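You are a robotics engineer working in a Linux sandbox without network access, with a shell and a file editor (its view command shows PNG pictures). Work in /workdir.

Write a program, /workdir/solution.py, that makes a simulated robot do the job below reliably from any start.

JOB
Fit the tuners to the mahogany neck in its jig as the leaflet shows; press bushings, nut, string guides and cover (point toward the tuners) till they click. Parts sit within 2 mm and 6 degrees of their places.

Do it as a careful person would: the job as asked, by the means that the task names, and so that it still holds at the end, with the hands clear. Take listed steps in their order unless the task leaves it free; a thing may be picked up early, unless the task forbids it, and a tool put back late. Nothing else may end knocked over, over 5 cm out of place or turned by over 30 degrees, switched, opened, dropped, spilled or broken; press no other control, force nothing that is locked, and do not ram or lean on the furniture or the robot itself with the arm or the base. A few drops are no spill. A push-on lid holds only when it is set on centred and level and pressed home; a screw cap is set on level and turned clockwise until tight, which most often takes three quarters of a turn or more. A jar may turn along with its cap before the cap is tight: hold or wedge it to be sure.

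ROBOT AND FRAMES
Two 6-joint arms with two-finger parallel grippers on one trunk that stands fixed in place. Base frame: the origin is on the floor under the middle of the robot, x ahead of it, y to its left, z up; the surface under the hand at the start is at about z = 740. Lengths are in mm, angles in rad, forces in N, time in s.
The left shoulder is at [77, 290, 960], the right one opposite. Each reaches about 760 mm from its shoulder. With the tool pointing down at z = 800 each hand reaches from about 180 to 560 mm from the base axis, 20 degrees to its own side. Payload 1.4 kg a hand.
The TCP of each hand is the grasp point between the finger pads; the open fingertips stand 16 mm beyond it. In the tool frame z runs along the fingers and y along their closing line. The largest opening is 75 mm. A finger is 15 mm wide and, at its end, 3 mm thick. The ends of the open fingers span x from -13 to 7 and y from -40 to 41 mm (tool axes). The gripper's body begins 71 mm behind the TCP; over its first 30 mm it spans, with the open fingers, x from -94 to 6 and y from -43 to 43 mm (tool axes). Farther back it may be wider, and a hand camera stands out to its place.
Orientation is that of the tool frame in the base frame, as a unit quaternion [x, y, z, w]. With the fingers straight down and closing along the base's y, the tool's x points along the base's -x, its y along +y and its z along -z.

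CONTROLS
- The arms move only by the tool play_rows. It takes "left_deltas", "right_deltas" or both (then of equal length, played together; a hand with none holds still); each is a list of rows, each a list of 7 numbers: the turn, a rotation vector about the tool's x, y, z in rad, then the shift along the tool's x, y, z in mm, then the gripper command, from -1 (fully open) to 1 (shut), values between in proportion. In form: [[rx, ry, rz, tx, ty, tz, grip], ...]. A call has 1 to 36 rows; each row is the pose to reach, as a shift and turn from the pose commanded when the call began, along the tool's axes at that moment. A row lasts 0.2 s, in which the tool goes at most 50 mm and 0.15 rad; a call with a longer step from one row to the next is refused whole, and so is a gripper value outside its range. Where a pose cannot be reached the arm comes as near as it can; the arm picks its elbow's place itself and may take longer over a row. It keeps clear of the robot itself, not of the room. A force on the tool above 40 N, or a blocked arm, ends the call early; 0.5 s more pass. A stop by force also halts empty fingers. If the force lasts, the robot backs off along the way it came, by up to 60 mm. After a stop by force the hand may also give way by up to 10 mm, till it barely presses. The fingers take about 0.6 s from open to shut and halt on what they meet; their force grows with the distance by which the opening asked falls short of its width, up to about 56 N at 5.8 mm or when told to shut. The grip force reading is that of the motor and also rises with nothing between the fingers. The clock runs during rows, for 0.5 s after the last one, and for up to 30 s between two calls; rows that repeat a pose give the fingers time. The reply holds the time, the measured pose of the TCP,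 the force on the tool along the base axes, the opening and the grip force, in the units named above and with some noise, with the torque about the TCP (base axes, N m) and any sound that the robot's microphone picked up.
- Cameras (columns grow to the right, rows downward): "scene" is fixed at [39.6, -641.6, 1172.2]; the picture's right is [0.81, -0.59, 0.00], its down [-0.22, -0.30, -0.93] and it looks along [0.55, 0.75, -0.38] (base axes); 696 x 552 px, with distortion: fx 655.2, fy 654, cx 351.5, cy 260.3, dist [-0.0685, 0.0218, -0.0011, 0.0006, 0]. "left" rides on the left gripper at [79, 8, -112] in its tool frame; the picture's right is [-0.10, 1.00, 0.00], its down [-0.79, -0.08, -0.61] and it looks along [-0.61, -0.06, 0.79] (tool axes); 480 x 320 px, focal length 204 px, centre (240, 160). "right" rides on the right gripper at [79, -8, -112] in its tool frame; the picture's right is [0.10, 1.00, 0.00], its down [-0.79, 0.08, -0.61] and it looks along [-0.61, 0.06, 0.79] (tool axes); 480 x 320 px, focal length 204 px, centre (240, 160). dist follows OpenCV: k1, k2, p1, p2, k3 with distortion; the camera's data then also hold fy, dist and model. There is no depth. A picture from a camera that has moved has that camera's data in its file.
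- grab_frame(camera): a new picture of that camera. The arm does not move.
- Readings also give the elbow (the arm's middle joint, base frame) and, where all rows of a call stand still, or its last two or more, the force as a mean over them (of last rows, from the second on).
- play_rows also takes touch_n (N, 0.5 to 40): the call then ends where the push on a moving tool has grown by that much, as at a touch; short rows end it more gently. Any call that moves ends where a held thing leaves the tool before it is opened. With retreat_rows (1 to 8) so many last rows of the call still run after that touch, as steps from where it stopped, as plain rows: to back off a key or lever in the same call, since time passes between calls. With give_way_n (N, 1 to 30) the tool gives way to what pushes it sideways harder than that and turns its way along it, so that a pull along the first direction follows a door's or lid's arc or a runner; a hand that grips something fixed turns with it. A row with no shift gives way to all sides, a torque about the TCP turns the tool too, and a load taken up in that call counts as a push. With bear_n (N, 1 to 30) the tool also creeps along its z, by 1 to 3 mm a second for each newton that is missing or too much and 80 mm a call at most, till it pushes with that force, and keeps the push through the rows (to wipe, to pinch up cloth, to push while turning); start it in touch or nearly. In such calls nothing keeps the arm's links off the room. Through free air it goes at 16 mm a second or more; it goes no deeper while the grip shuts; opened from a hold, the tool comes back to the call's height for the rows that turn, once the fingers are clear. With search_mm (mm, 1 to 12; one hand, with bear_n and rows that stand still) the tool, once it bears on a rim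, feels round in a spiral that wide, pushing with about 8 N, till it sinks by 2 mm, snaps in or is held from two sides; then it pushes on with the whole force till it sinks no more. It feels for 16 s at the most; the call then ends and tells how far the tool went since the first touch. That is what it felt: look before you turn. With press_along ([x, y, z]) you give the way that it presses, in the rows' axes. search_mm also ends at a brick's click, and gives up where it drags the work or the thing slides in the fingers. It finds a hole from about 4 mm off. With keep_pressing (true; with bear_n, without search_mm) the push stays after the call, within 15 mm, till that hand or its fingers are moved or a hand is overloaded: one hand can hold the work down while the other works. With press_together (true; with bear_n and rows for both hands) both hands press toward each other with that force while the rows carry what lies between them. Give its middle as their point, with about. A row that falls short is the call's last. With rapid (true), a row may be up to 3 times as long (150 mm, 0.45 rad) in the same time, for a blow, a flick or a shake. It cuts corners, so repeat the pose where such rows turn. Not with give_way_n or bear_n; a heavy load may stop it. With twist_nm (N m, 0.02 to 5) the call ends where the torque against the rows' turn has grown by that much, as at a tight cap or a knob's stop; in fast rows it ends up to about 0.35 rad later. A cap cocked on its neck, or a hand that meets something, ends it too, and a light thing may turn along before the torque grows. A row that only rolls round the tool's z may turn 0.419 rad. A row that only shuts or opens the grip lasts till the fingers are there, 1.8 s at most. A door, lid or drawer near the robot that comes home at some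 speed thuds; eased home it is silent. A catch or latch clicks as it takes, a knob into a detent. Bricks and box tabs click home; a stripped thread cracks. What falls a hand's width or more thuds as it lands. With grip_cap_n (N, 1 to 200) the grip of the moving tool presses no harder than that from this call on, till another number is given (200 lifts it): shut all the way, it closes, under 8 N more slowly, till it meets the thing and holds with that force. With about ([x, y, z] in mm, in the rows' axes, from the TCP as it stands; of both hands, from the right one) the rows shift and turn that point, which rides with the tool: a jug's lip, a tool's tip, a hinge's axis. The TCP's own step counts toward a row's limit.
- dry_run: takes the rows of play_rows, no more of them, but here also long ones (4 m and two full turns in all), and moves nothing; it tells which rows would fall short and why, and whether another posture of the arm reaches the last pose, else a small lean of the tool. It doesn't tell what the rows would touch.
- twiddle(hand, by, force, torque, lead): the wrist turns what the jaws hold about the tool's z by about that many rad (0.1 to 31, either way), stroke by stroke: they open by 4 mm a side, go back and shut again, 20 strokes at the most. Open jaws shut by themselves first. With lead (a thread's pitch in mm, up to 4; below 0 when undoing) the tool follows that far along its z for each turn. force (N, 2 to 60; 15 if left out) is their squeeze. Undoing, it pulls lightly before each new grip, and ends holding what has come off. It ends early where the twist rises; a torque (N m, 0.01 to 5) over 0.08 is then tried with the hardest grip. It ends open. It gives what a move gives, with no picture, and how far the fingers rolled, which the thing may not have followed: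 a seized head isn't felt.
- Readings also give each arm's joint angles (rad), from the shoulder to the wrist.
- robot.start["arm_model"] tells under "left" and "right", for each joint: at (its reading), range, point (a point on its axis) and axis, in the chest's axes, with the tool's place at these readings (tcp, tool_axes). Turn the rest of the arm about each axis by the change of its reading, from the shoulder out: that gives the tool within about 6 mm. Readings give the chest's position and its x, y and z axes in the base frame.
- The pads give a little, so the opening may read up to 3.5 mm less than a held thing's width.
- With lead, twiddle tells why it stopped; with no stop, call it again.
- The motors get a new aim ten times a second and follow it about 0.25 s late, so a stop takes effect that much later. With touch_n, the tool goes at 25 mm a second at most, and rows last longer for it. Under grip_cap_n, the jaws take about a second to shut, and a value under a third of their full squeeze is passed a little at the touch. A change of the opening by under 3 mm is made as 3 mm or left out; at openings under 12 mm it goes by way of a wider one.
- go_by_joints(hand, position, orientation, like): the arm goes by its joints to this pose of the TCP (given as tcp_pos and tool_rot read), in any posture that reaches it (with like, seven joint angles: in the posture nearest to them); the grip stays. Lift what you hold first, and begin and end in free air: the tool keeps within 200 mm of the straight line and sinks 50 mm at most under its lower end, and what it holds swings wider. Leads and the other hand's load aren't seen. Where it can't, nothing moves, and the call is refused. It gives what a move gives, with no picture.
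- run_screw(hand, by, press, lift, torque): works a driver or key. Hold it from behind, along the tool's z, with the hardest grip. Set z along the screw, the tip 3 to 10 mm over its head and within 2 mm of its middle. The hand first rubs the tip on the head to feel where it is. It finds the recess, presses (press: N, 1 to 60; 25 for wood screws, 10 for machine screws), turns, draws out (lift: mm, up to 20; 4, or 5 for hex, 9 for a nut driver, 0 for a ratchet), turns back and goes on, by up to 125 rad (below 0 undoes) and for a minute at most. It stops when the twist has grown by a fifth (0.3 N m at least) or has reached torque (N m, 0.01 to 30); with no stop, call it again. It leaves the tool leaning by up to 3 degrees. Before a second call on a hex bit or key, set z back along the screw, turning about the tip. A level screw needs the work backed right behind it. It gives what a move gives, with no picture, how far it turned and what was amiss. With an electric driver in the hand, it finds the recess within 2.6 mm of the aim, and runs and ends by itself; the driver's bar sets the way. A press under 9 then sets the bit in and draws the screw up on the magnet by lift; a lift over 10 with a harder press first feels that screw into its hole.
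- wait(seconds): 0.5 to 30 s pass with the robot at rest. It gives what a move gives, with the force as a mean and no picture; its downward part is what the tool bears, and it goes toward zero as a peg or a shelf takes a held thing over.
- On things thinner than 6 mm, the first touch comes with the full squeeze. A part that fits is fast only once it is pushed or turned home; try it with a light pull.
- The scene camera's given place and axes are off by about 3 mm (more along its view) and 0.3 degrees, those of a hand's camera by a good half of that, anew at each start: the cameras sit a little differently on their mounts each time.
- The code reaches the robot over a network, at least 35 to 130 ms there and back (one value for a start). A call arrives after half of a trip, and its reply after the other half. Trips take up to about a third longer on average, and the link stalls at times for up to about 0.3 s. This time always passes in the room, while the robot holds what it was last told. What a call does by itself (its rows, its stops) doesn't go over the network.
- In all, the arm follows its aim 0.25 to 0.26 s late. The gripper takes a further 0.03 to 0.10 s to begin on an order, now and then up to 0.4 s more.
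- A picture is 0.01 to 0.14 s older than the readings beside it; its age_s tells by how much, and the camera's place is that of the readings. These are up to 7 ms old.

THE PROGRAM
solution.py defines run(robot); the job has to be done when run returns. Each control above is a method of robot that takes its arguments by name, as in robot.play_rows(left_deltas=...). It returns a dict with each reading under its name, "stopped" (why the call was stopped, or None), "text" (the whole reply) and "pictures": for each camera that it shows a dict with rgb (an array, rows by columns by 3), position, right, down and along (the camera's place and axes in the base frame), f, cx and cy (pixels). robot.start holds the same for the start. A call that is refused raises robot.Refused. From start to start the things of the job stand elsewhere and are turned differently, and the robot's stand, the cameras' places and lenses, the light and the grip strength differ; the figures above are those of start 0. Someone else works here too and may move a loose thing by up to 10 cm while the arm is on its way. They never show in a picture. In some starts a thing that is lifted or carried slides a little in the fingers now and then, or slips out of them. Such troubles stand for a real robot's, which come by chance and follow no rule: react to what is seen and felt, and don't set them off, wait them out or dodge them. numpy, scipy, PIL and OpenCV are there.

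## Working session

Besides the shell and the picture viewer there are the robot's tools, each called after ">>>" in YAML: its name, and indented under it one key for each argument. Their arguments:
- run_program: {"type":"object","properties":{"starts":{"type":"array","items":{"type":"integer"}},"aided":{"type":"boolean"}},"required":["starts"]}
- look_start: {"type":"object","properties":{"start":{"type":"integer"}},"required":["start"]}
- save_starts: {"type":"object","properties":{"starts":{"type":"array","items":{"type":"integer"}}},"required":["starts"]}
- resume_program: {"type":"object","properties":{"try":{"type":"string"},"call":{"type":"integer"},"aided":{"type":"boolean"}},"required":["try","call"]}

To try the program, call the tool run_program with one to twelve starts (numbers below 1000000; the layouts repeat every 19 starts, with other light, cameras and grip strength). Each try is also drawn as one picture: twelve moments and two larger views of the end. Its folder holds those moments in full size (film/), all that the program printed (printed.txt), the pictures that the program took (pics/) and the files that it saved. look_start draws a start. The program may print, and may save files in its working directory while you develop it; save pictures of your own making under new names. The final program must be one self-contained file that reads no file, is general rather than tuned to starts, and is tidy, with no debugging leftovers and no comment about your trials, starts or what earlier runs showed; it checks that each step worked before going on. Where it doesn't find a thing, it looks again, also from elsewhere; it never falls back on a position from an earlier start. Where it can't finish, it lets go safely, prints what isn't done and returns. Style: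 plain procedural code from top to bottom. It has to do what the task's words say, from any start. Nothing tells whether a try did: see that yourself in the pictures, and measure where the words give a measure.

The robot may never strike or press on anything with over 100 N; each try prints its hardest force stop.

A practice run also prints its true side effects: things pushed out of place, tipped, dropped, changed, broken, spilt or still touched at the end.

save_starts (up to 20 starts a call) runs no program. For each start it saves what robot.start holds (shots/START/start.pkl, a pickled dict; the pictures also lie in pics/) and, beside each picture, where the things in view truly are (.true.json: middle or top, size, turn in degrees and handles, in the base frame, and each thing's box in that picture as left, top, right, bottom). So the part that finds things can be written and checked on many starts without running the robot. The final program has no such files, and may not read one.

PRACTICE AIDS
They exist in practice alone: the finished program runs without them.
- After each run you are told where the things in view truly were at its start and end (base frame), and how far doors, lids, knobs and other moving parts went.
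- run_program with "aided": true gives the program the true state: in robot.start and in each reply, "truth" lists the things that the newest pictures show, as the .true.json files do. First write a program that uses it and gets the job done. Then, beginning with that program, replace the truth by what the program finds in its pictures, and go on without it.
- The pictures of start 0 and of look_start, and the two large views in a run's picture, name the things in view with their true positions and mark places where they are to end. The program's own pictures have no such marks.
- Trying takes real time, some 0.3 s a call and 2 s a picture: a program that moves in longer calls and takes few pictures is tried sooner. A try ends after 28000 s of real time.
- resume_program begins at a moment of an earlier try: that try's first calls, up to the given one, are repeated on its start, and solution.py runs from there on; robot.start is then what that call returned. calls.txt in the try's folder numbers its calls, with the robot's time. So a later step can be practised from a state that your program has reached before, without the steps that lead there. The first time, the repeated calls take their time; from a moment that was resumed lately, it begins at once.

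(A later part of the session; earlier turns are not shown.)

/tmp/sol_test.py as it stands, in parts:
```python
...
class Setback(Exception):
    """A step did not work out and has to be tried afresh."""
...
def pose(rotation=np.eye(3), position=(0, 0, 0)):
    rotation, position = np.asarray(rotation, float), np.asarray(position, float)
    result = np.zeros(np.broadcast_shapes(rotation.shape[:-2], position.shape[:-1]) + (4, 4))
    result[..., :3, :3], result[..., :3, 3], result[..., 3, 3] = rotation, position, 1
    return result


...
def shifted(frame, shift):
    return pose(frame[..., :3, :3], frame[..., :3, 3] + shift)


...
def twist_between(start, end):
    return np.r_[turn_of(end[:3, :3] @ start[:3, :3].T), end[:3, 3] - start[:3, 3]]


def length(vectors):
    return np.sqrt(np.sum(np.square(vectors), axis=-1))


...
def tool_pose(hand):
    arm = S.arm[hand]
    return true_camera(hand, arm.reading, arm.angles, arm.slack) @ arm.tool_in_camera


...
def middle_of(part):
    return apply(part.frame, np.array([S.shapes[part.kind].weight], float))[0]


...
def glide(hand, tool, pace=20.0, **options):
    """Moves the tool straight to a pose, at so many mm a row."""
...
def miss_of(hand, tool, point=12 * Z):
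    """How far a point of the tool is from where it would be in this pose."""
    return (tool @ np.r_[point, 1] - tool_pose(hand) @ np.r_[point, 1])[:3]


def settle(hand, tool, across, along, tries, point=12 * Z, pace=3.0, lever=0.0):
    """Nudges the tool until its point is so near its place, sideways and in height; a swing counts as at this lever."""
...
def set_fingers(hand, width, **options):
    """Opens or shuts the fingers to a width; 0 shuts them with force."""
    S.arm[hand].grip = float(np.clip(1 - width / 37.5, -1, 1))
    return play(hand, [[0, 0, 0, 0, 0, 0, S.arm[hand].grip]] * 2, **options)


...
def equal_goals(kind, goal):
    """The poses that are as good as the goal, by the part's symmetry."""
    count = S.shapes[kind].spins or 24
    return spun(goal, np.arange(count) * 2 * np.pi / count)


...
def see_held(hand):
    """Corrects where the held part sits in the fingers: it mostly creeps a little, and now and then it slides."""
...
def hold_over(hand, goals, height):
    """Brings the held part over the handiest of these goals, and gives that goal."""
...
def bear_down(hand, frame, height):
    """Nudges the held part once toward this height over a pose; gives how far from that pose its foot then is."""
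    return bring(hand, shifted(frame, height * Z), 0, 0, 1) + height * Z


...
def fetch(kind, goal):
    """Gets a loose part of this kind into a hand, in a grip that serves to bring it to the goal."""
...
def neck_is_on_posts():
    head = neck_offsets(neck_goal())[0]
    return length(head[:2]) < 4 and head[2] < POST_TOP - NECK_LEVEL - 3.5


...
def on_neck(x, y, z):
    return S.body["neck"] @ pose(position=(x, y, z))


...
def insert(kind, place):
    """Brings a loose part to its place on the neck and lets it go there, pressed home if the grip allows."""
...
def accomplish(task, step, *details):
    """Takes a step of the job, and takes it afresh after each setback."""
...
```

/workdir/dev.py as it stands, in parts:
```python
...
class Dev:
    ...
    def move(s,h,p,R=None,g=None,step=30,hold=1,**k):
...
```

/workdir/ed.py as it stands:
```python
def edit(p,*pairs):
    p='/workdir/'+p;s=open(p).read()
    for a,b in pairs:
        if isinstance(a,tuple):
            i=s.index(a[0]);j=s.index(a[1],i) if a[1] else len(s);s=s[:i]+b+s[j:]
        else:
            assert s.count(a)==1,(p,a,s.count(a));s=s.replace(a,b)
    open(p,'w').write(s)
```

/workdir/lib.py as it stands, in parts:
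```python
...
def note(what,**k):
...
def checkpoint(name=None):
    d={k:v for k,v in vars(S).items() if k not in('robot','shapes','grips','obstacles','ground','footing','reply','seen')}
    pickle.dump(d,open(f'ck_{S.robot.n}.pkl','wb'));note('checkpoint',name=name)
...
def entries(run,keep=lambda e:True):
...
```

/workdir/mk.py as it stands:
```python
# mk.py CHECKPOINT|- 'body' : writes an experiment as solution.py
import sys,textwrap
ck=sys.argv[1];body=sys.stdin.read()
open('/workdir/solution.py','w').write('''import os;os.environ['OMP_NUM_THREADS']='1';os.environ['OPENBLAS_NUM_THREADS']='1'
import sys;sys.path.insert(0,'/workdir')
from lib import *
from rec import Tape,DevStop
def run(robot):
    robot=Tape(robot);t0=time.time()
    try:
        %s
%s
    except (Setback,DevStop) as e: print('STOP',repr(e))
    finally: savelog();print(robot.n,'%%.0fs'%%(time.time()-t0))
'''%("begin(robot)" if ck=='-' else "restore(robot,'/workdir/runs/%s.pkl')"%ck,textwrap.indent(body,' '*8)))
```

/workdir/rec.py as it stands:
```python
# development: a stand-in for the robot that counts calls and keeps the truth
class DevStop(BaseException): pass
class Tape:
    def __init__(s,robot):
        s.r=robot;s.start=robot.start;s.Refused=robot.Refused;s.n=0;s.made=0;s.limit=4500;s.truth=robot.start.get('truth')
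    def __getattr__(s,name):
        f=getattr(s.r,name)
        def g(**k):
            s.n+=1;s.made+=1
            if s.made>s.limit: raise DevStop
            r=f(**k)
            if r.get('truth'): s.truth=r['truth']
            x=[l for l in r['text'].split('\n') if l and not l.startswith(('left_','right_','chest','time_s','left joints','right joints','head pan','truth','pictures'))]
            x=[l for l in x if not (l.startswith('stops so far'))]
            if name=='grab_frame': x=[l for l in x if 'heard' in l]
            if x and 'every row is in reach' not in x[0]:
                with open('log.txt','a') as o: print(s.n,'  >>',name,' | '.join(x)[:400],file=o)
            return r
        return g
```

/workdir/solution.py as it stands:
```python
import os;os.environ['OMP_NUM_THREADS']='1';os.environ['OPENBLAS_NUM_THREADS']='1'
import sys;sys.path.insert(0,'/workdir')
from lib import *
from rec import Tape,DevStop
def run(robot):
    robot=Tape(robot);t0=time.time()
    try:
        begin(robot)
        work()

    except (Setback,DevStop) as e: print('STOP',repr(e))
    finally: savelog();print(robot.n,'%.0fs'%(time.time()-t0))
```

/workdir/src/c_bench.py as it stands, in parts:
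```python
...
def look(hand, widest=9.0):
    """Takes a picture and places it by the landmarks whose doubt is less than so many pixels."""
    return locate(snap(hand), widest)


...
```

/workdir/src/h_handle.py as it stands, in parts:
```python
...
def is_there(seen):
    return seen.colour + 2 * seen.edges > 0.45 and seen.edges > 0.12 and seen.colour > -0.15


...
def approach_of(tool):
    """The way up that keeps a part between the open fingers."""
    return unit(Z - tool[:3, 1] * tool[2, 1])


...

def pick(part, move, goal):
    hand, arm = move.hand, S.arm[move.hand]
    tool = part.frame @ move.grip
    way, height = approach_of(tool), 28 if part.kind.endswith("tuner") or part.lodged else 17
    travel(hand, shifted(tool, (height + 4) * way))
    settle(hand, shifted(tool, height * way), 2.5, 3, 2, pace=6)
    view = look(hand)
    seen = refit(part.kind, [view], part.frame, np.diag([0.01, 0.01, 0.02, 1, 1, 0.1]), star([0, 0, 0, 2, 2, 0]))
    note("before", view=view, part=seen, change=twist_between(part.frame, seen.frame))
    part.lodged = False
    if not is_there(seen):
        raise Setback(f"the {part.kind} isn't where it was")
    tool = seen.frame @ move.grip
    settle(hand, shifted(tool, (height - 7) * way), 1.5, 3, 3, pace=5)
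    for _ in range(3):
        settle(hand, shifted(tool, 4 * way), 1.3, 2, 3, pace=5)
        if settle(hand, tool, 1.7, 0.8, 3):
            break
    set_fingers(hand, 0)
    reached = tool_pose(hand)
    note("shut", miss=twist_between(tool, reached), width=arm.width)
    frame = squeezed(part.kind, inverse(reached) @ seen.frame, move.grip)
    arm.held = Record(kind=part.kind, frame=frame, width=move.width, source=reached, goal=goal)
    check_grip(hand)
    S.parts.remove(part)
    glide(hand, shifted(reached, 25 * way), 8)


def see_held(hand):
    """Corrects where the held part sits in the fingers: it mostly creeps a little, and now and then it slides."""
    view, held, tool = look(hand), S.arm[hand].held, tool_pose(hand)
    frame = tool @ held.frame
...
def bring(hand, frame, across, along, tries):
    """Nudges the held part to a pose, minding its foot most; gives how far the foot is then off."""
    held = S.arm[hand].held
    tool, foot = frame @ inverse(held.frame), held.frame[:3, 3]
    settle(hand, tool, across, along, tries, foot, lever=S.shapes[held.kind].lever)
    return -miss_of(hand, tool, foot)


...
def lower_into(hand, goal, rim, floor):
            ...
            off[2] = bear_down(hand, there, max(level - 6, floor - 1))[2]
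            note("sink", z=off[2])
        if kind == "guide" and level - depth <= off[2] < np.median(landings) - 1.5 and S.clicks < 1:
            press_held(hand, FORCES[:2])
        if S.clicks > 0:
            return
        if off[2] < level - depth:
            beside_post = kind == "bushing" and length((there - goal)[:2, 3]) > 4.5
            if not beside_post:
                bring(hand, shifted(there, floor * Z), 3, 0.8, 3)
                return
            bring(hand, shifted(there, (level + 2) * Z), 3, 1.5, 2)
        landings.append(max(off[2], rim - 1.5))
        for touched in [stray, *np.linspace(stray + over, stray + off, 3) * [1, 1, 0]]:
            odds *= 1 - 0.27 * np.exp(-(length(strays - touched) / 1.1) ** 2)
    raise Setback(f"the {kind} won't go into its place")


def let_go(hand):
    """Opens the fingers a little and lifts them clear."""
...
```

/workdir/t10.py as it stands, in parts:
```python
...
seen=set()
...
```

```bash
cd /workdir && cat src/b_views.py; grep -n "def tool_pose" -A22 src/a_base.py; grep -n "def disturb" -A16 src/a_base.py src/b_views.py src/c_bench.py | head -30
```

```text
# ---------------------------------------------------------------- pictures

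FOCAL, CENTRE, PICTURE = 204.0, np.array([239.5, 159.5]), (320, 480)

# One finger in the tool frame, with y counted from its inner face: the outline that the camera
# sees, and its cross sections as (z, least x, greatest x, thickness).
FINGER_OUTLINE = np.array([[5.95, 18.35, -37.6], [5.83, 7.42, -11.29], [5.59, 2.69, 16.1], [5.82, 0, 15.15],
                           [-4.89, 0, 15.77], [-18.24, 0, 0.51], [-32.94, 0, -23.04]])
FINGER_SECTIONS = np.array([[16, -5, 6, 2.8], [0, -17, 6, 5.5], [-11, -28, 6, 7.4], [-30, -50, 6, 15],
                            [-45, -80, 6, 21], [-60, -94, 6, 24], [-72, -94, 6, 24]])
GRIPPER_BODY = np.array([[135, 222], [200, 216], [280, 216], [345, 222], [385, 240], [385, 320], [95, 320], [95, 240]])
SHELF = np.array([166.0, 460, 842])  # the front left corner of a shelf on the trunk, in the base frame


def project(camera, points):
    """Pixel positions and depths of points."""
    local = (points - camera[:3, 3]) @ camera[:3, :3]
    return local[..., :2] * (FOCAL / np.maximum(local[..., 2:], 1)) + CENTRE, local[..., 2]


def rays(camera, pixels):
    local = np.concatenate([(pixels - CENTRE) / FOCAL, np.ones_like(pixels[..., :1])], -1)
    return unit(local @ camera[:3, :3].T)


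def on_level(camera, pixels, height):
    """Where the rays through these pixels meet a level plane."""
    direction = rays(camera, np.asarray(pixels, float))
    return camera[:3, 3] + direction * ((height - camera[2, 3]) / np.minimum(direction[..., 2:], -1e-3))


def sample(image, pixels, how=cv2.INTER_LINEAR):
    flat = pixels.reshape(-1, 2).astype(np.float32)
    grid = np.zeros((len(flat) // 2048 + 1, min(len(flat) + 1, 2048), 2), np.float32)
    grid.reshape(-1, 2)[:len(flat)] = flat
    values = cv2.remap(image, grid, None, how, borderMode=cv2.BORDER_REPLICATE)
    return values.reshape((-1,) + image.shape[2:])[:len(flat)].reshape(pixels.shape[:-1] + image.shape[2:])


def edge_geometry(camera, points, tangents):
    """Pixels of edge points, the edge's normals there, and the pixels per mm across the edge."""
    pixels, depth = project(camera, points)
    offset = (pixels - CENTRE) / FOCAL
    local = tangents @ camera[:3, :3]
    along = unit(local[..., :2] - offset * local[..., 2:])
    normals = np.stack([-along[..., 1], along[..., 0]], -1)
    gain = np.concatenate([normals, -np.sum(normals * offset, -1, keepdims=True)], -1) @ camera[:3, :3].T
    return pixels, normals, gain * (FOCAL / np.maximum(depth, 1))[..., None], depth


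def best_peaks(strength, merit, steps):
    """For each row, the place of the peak in strength that has most merit, and that merit."""
    peak = np.zeros(strength.shape, bool)
    peak[:, 1:-1] = (strength[:, 1:-1] >= strength[:, :-2]) & (strength[:, 1:-1] > strength[:, 2:])
    merit = np.where(peak, merit, 0)
    rows, index = np.arange(len(merit)), np.clip(merit.argmax(1), 1, len(steps) - 2)
    before, top, after = (strength[rows, index + k] for k in (-1, 0, 1))
    between = np.clip((before - after) / np.minimum(before - 2 * top + after, -1e-6), -1, 1)
    return steps[index] + between * (steps[1] - steps[0]) / 2, merit[rows, index]


def fill(image, pixels, value):
    if len(pixels):
        hull = cv2.convexHull(np.round(np.clip(pixels, -3e4, 3e4) * 16).astype(np.int32))
        cv2.fillConvexPoly(image, hull, value, shift=4)


def silhouette(camera, points):
    """Pixels of a convex set of points, cut off where it passes behind the camera."""
    depth = project(camera, points)[1] - 15
    front, back = np.nonzero((depth[:, None] > 0) & (depth[None] <= 0))
    cuts = points[front] + (points[back] - points[front]) * (depth[front] / (depth[front] - depth[back]))[:, None]
    return project(camera, np.vstack([points[depth > 0], cuts]))[0]


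def robot_mask(hand, camera):
    """Where the picture shows the gripper or the shelf on the robot's trunk."""
    arm, mask = S.arm[hand], np.zeros(PICTURE, np.uint8)
    fill(mask, silhouette(camera, SHELF * [(1, 1, 1), (1, -1, 1), (-1, -1, 1), (-1, 1, 1)] - S.origin), 1)
    corners = np.array([[[x, y, z] for x in (low, high) for y in (0, thick)] for z, low, high, thick in FINGER_SECTIONS])
    for side in (1, -1):
        pixels = project(inverse(arm.tool_in_camera), (corners + Y * arm.width / 2) * [1, side, 1])[0]
        for k in range(len(pixels) - 1):
            fill(mask, pixels[k:k + 2].reshape(-1, 2), 1)
    cv2.fillPoly(mask, [GRIPPER_BODY], 1)
    mask = cv2.dilate(mask, cv2.getStructuringElement(cv2.MORPH_ELLIPSE, (5, 5)))
    mask[[0, -1]] = mask[:, [0, -1]] = 1
    return mask


def snap(hand):
    """A picture from a hand's camera, with colours as log ratios against the green mat."""
    arm, picture = S.arm[hand], call("grab_frame", camera=hand)["pictures"][hand]
    given = pose(turn(turn_of(np.c_[picture["right"], picture["down"], picture["along"]])), picture["position"])
    arm.pictures += 1
    arm.mount = twisted(arm.mount, twist_between(arm.mount, inverse(arm.reading) @ given) / arm.pictures)
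    arm.reading = given @ inverse(arm.mount)
    rgb = picture["rgb"].astype(np.float32)
    logs = np.log(rgb + 2)
    tone = np.dstack([logs[..., 0] - logs[..., 1], logs[..., 2] - logs[..., 1], logs[..., 1]])
    green = (tone[..., 0] < -0.17) & (tone[..., 1] < 0.0) & (rgb[..., 1] > 35)
    if green.sum() > 2500 or arm.mat is None:
        arm.mat = np.median(tone[green] if green.any() else tone.reshape(-1, 3), 0)
    camera = true_camera(hand, arm.reading, arm.angles, arm.slack)
    return Record(hand=hand, rgb=rgb, tone=tone - arm.mat, mat=arm.mat, mask=robot_mask(hand, camera), camera=camera,
                  matches=0, neck_matches=0)


def fit_fingers(hand, shots):
    """Finds the tool's pose in the camera's frame from the fingers' outline at several openings."""
    arm, steps = S.arm[hand], np.arange(-8, 8.1, 0.5)
    points, tangents = np.concatenate([
        [np.linspace(start, end, count + 2)[1:-1], np.tile(unit(end - start), (count, 1))]
        for start, end, count in zip(FINGER_OUTLINE, FINGER_OUTLINE[1:], (8, 8, 1, 3, 7, 5))], 1)
    prior, twist = np.diag(1 / np.array([0.002] * 3 + [1.6] * 3) ** 2), np.zeros(6)
    for reach in (6, 4, 2.5, 1.5, 1.5):
        camera, normal, pull, count = twisted(arm.mount, twist), prior.copy(), -prior @ twist, 0
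        for view, width in shots:
            for side in (1, -1):
                edge = (points + Y * width / 2) * [1, side, 1]
                pixels, normals, gain, _ = edge_geometry(camera, edge, tangents * [side, 1, side])
                profile = sample(view.rgb.mean(2), pixels[:, None] + normals[:, None] * steps[:, None], cv2.INTER_CUBIC)
                rise = np.roll(profile, -1, 1) - np.roll(profile, 1, 1)
                error, merit = best_peaks(rise, rise * (abs(steps) < reach), steps)
                weight = (merit > 10) / (max(reach / 5, 0.25) ** 2 + error**2)
                slopes = -np.c_[np.cross(edge - camera[:3, 3], gain), gain]
                normal += slopes.T * weight @ slopes
                pull += slopes.T @ (weight * error)
                count += np.sum((merit > 10) & (abs(error) < 0.5))
        twist += np.linalg.solve(normal, pull)
    if count < 25 * len(shots):
        raise Setback(f"the {hand} fingers don't stand out in the picture")
    arm.tool_in_camera = inverse(twisted(arm.mount, twist))
163:def tool_pose(hand):
164-    arm = S.arm[hand]
165-    return true_camera(hand, arm.reading, arm.angles, arm.slack) @ arm.tool_in_camera
166-
167-
168-def reading_for(hand, tool):
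169-    """What the arm has to read for its tool to be truly at this pose."""
170-    arm, reading = S.arm[hand], shifted(tool, S.origin)
171-    for _ in range(3):
172-        angles = joint_angles(hand, reading)
173-        angles = np.where(np.isnan(angles), arm.angles, angles)
174-        slack = np.clip(arm.slack + (angles - arm.angles) / 0.003, -1, 1)
175-        reading = reading @ inverse(true_camera(hand, reading, angles, slack) @ arm.tool_in_camera) @ tool
176-    return reading
177-
178-
179-def loosen(hand, amount):
180-    """Forgets this share of the remainder in the arm's error."""
181-    part = slice(ARM_STATE[hand].stop - 6, ARM_STATE[hand].stop)
182-    keep = np.sqrt(max(1 - amount, 0))
183-    S.state[part] *= keep
184-    S.spread[part] *= keep
185-    S.spread[:, part] *= keep
src/c_bench.py:77:def disturb(name, spread, pivot=(0, 0, 0), riders=()):
src/c_bench.py-78-    """Allows that a body, with those that ride on it, may have been turned about a point of it, and shifted, by so much."""
src/c_bench.py-79-    modes, centre = np.zeros((STATE_SIZE, 6)), (S.body[name] @ np.r_[pivot, 1])[:3]
src/c_bench.py-80-    for each in (name, *riders):
src/c_bench.py-81-        modes[BODY_STATE[each]] = np.eye(6)
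src/c_bench.py-82-        modes[BODY_STATE[each]][3:, :3] = np.cross(centre - S.body[each][:3, 3], np.eye(3)).T
src/c_bench.py-83-    S.spread += modes * np.square(spread) @ modes.T
src/c_bench.py-84-
src/c_bench.py-85-
src/c_bench.py-86-def match_marks(view, camera, points, tangents, marks, reach):
src/c_bench.py-87-    """Seeks each landmark across its edge; gives its error in pixels and whether it was found."""
src/c_bench.py-88-    pixels, normals, _, _ = edge_geometry(camera, points, tangents)
src/c_bench.py-89-    steps = np.arange(-np.ceil(reach.max()) - 3, np.ceil(reach.max()) + 3.1, 0.5)
src/c_bench.py-90-    line = pixels[:, None] + normals[:, None] * steps[:, None]
src/c_bench.py-91-    channel = np.sum(sample(view.rgb, line) * marks[:, None, 6:9], -1)
src/c_bench.py-92-    tone = np.roll(sample(view.tone, line), 3, 1)
src/c_bench.py-93-    fall = np.roll(channel, 2, 1) - np.roll(channel, -2, 1)
```

```bash
cd /workdir && cp -r src src_bak_069 && python - <<'E'
from ed import edit
edit('src/h_handle.py',
('''    way, height = approach_of(tool), 28 if part.kind.endswith("tuner") or part.lodged else 17
''','''    lodged, part.lodged = part.lodged, False
    way, height = approach_of(tool), 28 if part.kind.endswith("tuner") or lodged else 17
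'''),
('''    part.lodged = False
    if not is_there(seen):
        raise Setback(f"the {part.kind} isn't where it was")
    tool = seen.frame @ move.grip
    settle(hand, shifted(tool, (height - 7) * way), 1.5, 3, 3, pace=5)
    for _ in range(3):
        settle(hand, shifted(tool, 4 * way), 1.3, 2, 3, pace=5)
        if settle(hand, tool, 1.7, 0.8, 3):
            break
    set_fingers(hand, 0)
''','''    if not is_there(seen):
        raise Setback(f"the {part.kind} isn't where it was")
    tool = seen.frame @ move.grip
    settle(hand, shifted(tool, (height - 7) * way), 1.5, 3, 3, pace=5)
    if not reach_round(hand, tool, 0.1 if lodged else 0.25):
        glide(hand, shifted(tool, height * way), 5)
        raise Setback(f"the fingers don't get round the {part.kind}")
    set_fingers(hand, 0)
'''),
('''    S.parts.remove(part)
    glide(hand, shifted(reached, 25 * way), 8)
''','''    S.parts.remove(part)
    if lodged and S.neck_known and lifts_neck(hand):
        glide(hand, reached, 3)
        let_go(hand)
        raise Setback(f"the neck comes along with the {part.kind}")
    glide(hand, shifted(reached, 25 * way), 8)
'''),
('''def pick(part, move, goal):
''','''def reach_round(hand, tool, easing):
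    """Lowers the open fingers round a part, and tells whether they got there; the limits ease by so much with each attempt.

    Fingertips that stop a little short stand on the ground. If they stop far short, they stand on the part.
    """
    for attempt in range(7):
        settle(hand, shifted(tool, 4 * approach_of(tool)), 1.3, 2, 3, pace=5)
        settle(hand, tool, 1.7, 0.8, 3)
        miss, slack = miss_of(hand, tool), 1 + easing * attempt
        if miss[2] < -3.6 - 0.4 * S.setbacks:
            break
        if length(miss[:2]) < 1.7 * slack and miss[2] < 0.8 * slack:
            return True
    return False


def lifts_neck(hand):
    """Raises the hand a little, and tells whether the neck's landmarks have then left their places."""
    matches = look(hand).neck_matches
    glide(hand, shifted(tool_pose(hand), 7 * Z), 3)
    now = look(hand).neck_matches
    note("lifts", before=matches, now=now)
    return now < 0.45 * matches - 5


def pick(part, move, goal):
'''),
('''            if not beside_post:
                bring(hand, shifted(there, floor * Z), 3, 0.8, 3)
                return
''','''            if not beside_post and bring(hand, shifted(there, floor * Z), 3, 0.8, 3)[2] < 4.2:
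                return
'''))
E
grep -n "def look" -A48 src/c_bench.py | head -80; grep -n "neck_known" src/*.py; cat t10.py
```

```text
158:def look(hand, widest=9.0):
159-    """Takes a picture and places it by the landmarks whose doubt is less than so many pixels."""
160-    return locate(snap(hand), widest)
161-
162-
163-def nest_in(view):
164-    """The middle of the blue nest in the bench frame as this view has it, or None."""
165-    blue = ((view.tone[..., 1] > 0.35) & (view.tone[..., 2] > -1.1) & (view.tone[..., 0] < 0.05)).astype(np.uint8)
166-    count, labels, stats, _ = cv2.connectedComponentsWithStats(cv2.morphologyEx(blue, cv2.MORPH_OPEN, np.ones((3, 3))))
167-    if count < 2 or stats[1:, 4].max() < 150:
168-        return None
169-    points = on_level(view.camera, np.argwhere(labels == 1 + stats[1:, 4].argmax())[:, ::-1], 762)
170-    return np.percentile(points, [2, 98], axis=0).mean(0) * [1, 1, 0]
171-
172-
173-def anchor(view):
174-    """Ties this arm's errors to the nest, which the view has to show whole."""
175-    arm, middle = S.arm[view.hand], nest_in(view)
176-    if middle is None:
177-        raise Setback("the nest isn't in view")
178-    modes = np.zeros((6, STATE_SIZE))
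179-    modes[:, ARM_STATE[view.hand]] = error_modes(view.hand, arm.reading, arm.angles, arm.slack)
180-    lever = middle + 762 * Z - (view.camera @ inverse(arm.mount))[:3, 3]
181-    sight = middle + 762 * Z - view.camera[:3, 3]
182-    slopes = (np.eye(3) - np.outer(sight / sight[2], Z))[:2] @ np.c_[np.cross(np.eye(3), lever).T, np.eye(3)] @ modes
183-    gain = S.spread @ slopes.T @ inverse(slopes @ S.spread @ slopes.T + 9 * np.eye(2))
184-    S.state -= gain @ middle[:2]
185-    S.spread -= gain @ slopes @ S.spread
186-    return locate(view, 9.0)
187-
188-
189-def centre_origin():
190-    """Moves the bench's place in the base frame by what the errors of both arms' feet have in common."""
191-    common = S.state[FEET].mean(0)
192-    S.origin, S.state[FEET] = S.origin - np.r_[common, 0], S.state[FEET] - common
193-
194-
195-def expect_bench():
196-    """What is known of the bench before the first look: its layout, but not quite its place."""
197-    S.marks = bench_marks()
198-    expect_body("strip", pose(position=(-129.5, 187.5, 0)), [1e-5, 1e-5, 0.02, 7, 7, 0.01])
199-    expect_body("board", pose(position=(0, -187, 0)), [1e-5, 1e-5, 0.05, 8, 8, 0.01])
200-    expect_body("neck", pose(position=(132, 0, 0)), [1e-5] * 6)
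201-    expect_body("jig", np.eye(4), [1e-5] * 6)
202-    for both in FEET.T:
203-        S.spread[np.ix_(both, both)] += 20.0**2
src/a_base.py:219:    S.shapes, S.neck_known = part_shapes(), False
src/d_parts.py:177:    if S.neck_known:
src/f_survey.py:99:    S.parts, S.cradle, S.neck_known, views = [], None, False, []
src/f_survey.py:109:    S.cradle, S.neck_known, S.marks = S.body["neck"], True, np.vstack([bench_marks(), neck_marks()])
src/h_handle.py:269:    if lodged and S.neck_known and lifts_neck(hand):
src/z_run.py:56:            if S.setbacks and S.neck_known:
# t10.py RUN name lo hi : moves of things, by the truth
import sys;from lib import *
run=sys.argv[1];name=sys.argv[2];lo=int(sys.argv[3]) if len(sys.argv)>3 else 0;hi=int(sys.argv[4]) if len(sys.argv)>4 else 1e9
seen=set()
for e in entries(run,lambda e:lo<=e['call']<=hi):
    r=[(*map(int,t['centre']),int(t.get('yaw') or 0) if len(sys.argv)>5 else '',t.get('tilt')) for t in e.get('truth') or [] if name in t['name']]
    new=[x for x in r if x not in seen];seen|=set(r)
    if new: print(e['call'],e['what'],*['(%s)'%' '.join(str(a) for a in x if a!='') for x in new],end='; ')
print()
```

```bash
cd /workdir && grep -n "def neck_is_on_posts" -A6 src/*.py; python - <<'E'
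from ed import edit
edit('src/h_handle.py',
('''    lodged, part.lodged = part.lodged, False
    way, height = approach_of(tool), 28 if part.kind.endswith("tuner") or lodged else 17
''','''    perched, part.lodged = neck_is_on_posts() and middle_of(part)[2] > NECK_LEVEL, False
    way, height = approach_of(tool), 28 if part.kind.endswith("tuner") or perched else 17
'''),
("0.1 if lodged else 0.25","0.1 if perched else 0.25"),
("    if lodged and S.neck_known and lifts_neck(hand):","    if perched and lifts_neck(hand):"))
E
cat lib.py | head -70; python - <<'E'
import sys;sys.path.insert(0,'/workdir')
from lib import *
for e in entries('069_start12',lambda e:1686<=e['call']<=1720):
    for t in e.get('truth') or []:
        if 'nut' in t['name']: print(e['call'],t)
E
```

```text
src/j_neck.py:39:def neck_is_on_posts():
src/j_neck.py-40-    head = neck_offsets(neck_goal())[0]
src/j_neck.py-41-    return length(head[:2]) < 4 and head[2] < POST_TOP - NECK_LEVEL - 3.5
src/j_neck.py-42-
src/j_neck.py-43-
src/j_neck.py-44-def see_neck():
src/j_neck.py-45-    """Measures where the neck lies, by views of its head, its middle and its heel; seeks it if it has moved."""
# development: loads the source parts into this namespace
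import glob,pickle,sys,time
for f in sorted(glob.glob('/workdir/src/*.py')): exec(compile(open(f).read(),f,'exec'))
from mont import mont
from util import start,truth
np.set_printoptions(precision=2,suppress=True,linewidth=180)
def bgr(v,gamma=1): return np.ascontiguousarray((np.clip(v[:,:,::-1]/255.,0,1)**gamma*255).astype(np.uint8))
def replay(path,each=None):
    D=pickle.load(open(path,'rb'));cur={}
    begin(Record(start=D['start'],grab_frame=lambda camera:{'pictures':{camera:cur['p']}}));expect_bench();V=[];first=True
    for h in HANDS[::-1]:
        cur['p']=D['start']['pictures'][h];v=snap(h);n=nest_in(v)
        try: fit_fingers(h,[(v,S.arm[h].width)])
        except Setback as e: print(e)
        if n is None: print('no nest',h);continue
        if first: S.origin=S.origin+n;v=snap(h);first=False
        anchor(v);V.append(v);v.tag='start';v.k=-1
    if each: each()
    for k,e in enumerate(D['log']):
        if e['cam']=='scene': continue
        take_readings(e['read']);cur['p']=e['pic'];v=look(e['cam']);v.tag=e['tag'];v.k=k;v.truth=e['truth'];V.append(v)
    return V
def draw(v,pts,col=(0,0,255),im=None,sc=1):
    if im is None: im=cv2.resize(bgr(v.rgb),None,fx=sc,fy=sc,interpolation=cv2.INTER_CUBIC)
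    uv,z=project(v.camera,pts)
    for u,w in (uv[z>20]+.5)*sc-.5:
        if abs(u)+abs(w)<1e4: cv2.circle(im,(int(round(u)),int(round(w))),0 if sc<3 else 1,col,-1)
    return im
def markpts():
    F=np.array([S.body[n] for n in BODY_STATE])[S.marks[:,16].astype(int)]
    return np.einsum('nij,nj->ni',F[:,:3,:3],S.marks[:,:3])+F[:,:3,3]
def ortho(V,x0,x1,y0,y1,z,sc,F=np.eye(4),pw=6):
    # picture right = +y, down = +x (so that it is seen from above, unmirrored)
    gy,gx=np.meshgrid(np.arange(y0,y1,1/sc),np.arange(x0,x1,1/sc));P=apply(F,np.stack([gx,gy,gx*0+z],-1).reshape(-1,3)).reshape(gx.shape+(3,));A=0;W=1e-30
    for v in V:
        if v.matches<60: continue
        uv,d=project(v.camera,P);ok=(d>20)&(uv[...,0]>0)&(uv[...,0]<479)&(uv[...,1]>0)&(uv[...,1]<319)
        uv=uv.astype('f4');ok&=cv2.remap(v.mask,uv,None,0)==0
        w=ok*((v.camera[2,3]-P[...,2])/np.maximum(d,20)**3*1e4)**pw
        A=A+cv2.remap(v.rgb,uv,None,cv2.INTER_CUBIC)*w[...,None];W=W+w
    return A/W[...,None]
def grid(im,x0,y0,sc,step=10):
    for k in range(int(np.ceil(y0/step)),int((y0+im.shape[1]/sc)/step)+1):
        u=int(round((k*step-y0)*sc));cv2.line(im,(u,0),(u,8),(0,255,255));cv2.putText(im,str(k*step),(u-10,20),0,.4,(0,255,255))
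        for j in range(int(np.ceil(x0/step)),int((x0+im.shape[0]/sc)/step)+1):
            w=int(round((j*step-x0)*sc));cv2.drawMarker(im,(u,w),(0,255,255),0,3)
            cv2.putText(im,str(j*step),(2,w+4),0,.4,(0,255,255))
    return im
def slim(v): return Record(**{**vars(v),'rgb':v.rgb.astype(np.uint8),'tone':None,'mat':S.arm[v.hand].mat if not hasattr(v,'mat') else v.mat})
def fat(v):
    rgb=v.rgb.astype('f4');l=np.log(rgb+2)
    return Record(**{**vars(v),'rgb':rgb,'tone':np.dstack([l[...,0]-l[...,1],l[...,2]-l[...,1],l[...,1]])-v.mat})
def extra(r): return [l for l in r['text'].split('\n') if not l.startswith(('left_','right_','chest','time_s','left joints','right joints','head pan','truth'))]
def overlay(v,parts,c,half,out=200):
    uv,d=project(v.camera,np.array(c,float));r=half*204/d;k=out/(2*r);A=np.array([[k,0,out/2-.5-k*uv[0]],[0,k,out/2-.5-k*uv[1]]])
    im=cv2.warpAffine(bgr(v.rgb,.8),A,(out,out),flags=cv2.INTER_CUBIC)
    for p in parts:
        P=visible_edges(S.shapes[p.kind],p.frame[None],v,110)[0][0]
        for u,w in project(v.camera,P)[0]*k+A[:,2]:
            if 0<=u<out-1 and 0<=w<out-1: im[int(w+.5),int(u+.5)]=(255,0,255)
    return im
def mid(p):
    C=np.vstack([b.corners for b in S.shapes[p.kind].solids]);return apply(p.frame,((C.min(0)+C.max(0))/2)[None])[0]
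def dg(T): return np.r_[turn_of(T),T[:3,3]]
def tilt(p): return np.degrees(np.arccos(np.clip(p.frame[2,2],-1,1)))
def text(im,t): cv2.putText(im,t,(2,12),0,.42,(0,255,255));return im
LOG=[]
def note(what,**k):
    if not hasattr(S.robot,'n'): return
    def sl(v):
1686 {'name': 'bone nut', 'centre': [543.0, 89.0, 807.0], 'size': [5.0, 43.0, 10.0], 'yaw': 90.0, 'tilt': 1, 'foot_top_z': [803.0, 812.0]}
1692 {'name': 'bone nut', 'centre': [546.0, 86.0, 798.0], 'size': [5.0, 43.0, 10.0], 'yaw': 89.0, 'tilt': 1, 'foot_top_z': [794.0, 803.0]}
1693 {'name': 'bone nut', 'centre': [546.0, 86.0, 798.0], 'size': [5.0, 43.0, 10.0], 'yaw': 90.0, 'tilt': 1, 'foot_top_z': [793.0, 803.0]}
1694 {'name': 'bone nut', 'centre': [546.0, 87.0, 798.0], 'size': [5.0, 43.0, 10.0], 'yaw': 90.0, 'tilt': 1, 'foot_top_z': [793.0, 803.0]}
1699 {'name': 'bone nut', 'centre': [545.0, 87.0, 798.0], 'size': [5.0, 43.0, 10.0], 'yaw': 90.0, 'tilt': 1, 'foot_top_z': [793.0, 803.0]}
1700 {'name': 'bone nut', 'centre': [544.0, 86.0, 798.0], 'size': [5.0, 43.0, 10.0], 'yaw': 90.0, 'tilt': 1, 'foot_top_z': [793.0, 803.0]}
1701 {'name': 'bone nut', 'centre': [544.0, 86.0, 798.0], 'size': [5.0, 43.0, 10.0], 'yaw': 90.0, 'tilt': 0, 'foot_top_z': [793.0, 803.0]}
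1717 {'name': 'bone nut', 'centre': [543.0, 88.0, 796.0], 'size': [5.0, 43.0, 10.0], 'yaw': 90.0, 'tilt': 35, 'foot_top_z': [791.0, 802.0]}
1717 {'name': 'bone nut', 'centre': [543.0, 88.0, 796.0], 'size': [5.0, 43.0, 10.0], 'yaw': 90.0, 'tilt': 35, 'foot_top_z': [791.0, 802.0]}
```

```bash
cd /workdir
python mk.py - <<'E'
for step in STEPS[:3]:
    accomplish(*step)
checkpoint('mounted')
place=(0, 103.55, 20.3);fit=FITS['nut']
def get():
    hand = fetch('nut', shifted(on_neck(*place), fit.release * Z))
    S.g = hold_over(hand, equal_goals('nut', shifted(on_neck(*place), fit.release * Z)), fit.rim - fit.release + 7);S.h=hand
accomplish('nut',get)
checkpoint('held')
hand=S.h;goal = pose(S.g[:3, :3], on_neck(*place)[:3, 3]);along=S.body["neck"][:3, 1]
def tz():
    return [t['foot_top_z'][0]+t['centre'][2]+t['foot_top_z'][1] for t in robot.truth if 'nut' in t['name']]
for k in range(15):
    s='OAB'[k%3];aim=goal;offs=[]
    bring(hand, shifted(goal, (RIDGE + 9) * Z - 2.3 * along), 2, 2, 2)
    if k%3==0: see_held(hand)
    if s=='O':
        bring(hand, shifted(aim, (RIDGE + 2) * Z - 2.3 * along), 0.8, 1.0, 4)
        o = bear_down(hand, shifted(aim, -2.3 * along), RIDGE - 3.5);landed=o[2];offs.append(o-2.3*along)
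        seq=((1, landed-1), (1.5, landed-3), (0.3, landed-3))
    if s=='A':
        o=bring(hand, shifted(aim, (RIDGE + 1.6) * Z - 2.5 * along), 1.2, 0.7, 4);offs.append(o-2.5*along+(RIDGE+1.6)*Z)
        seq=((3.5, RIDGE+1.6), (3.5, RIDGE-2), (2.5, RIDGE-3))
    if s=='B':
        o=bring(hand, shifted(aim, (RIDGE + 2) * Z - 2.5 * along), 1.2, 0.9, 4);offs.append(o-2.5*along+(RIDGE+2)*Z)
        seq=((6, RIDGE-0.5), (5, RIDGE-3), (2.5, RIDGE-3))
    zs=[tz()]
    for push,z in seq:
        offs.append(bear_down(hand, shifted(aim, push * along), z)+push*along);zs.append(tz())
    note('trial',s=s,offs=np.array(offs).round(1).tolist(),zs=zs,swing=twist_between(goal, tool_pose(hand) @ S.arm[hand].held.frame)[:3] / DEG,clicks=S.clicks)
    if S.clicks: break
E
```

```text
(no output)
```

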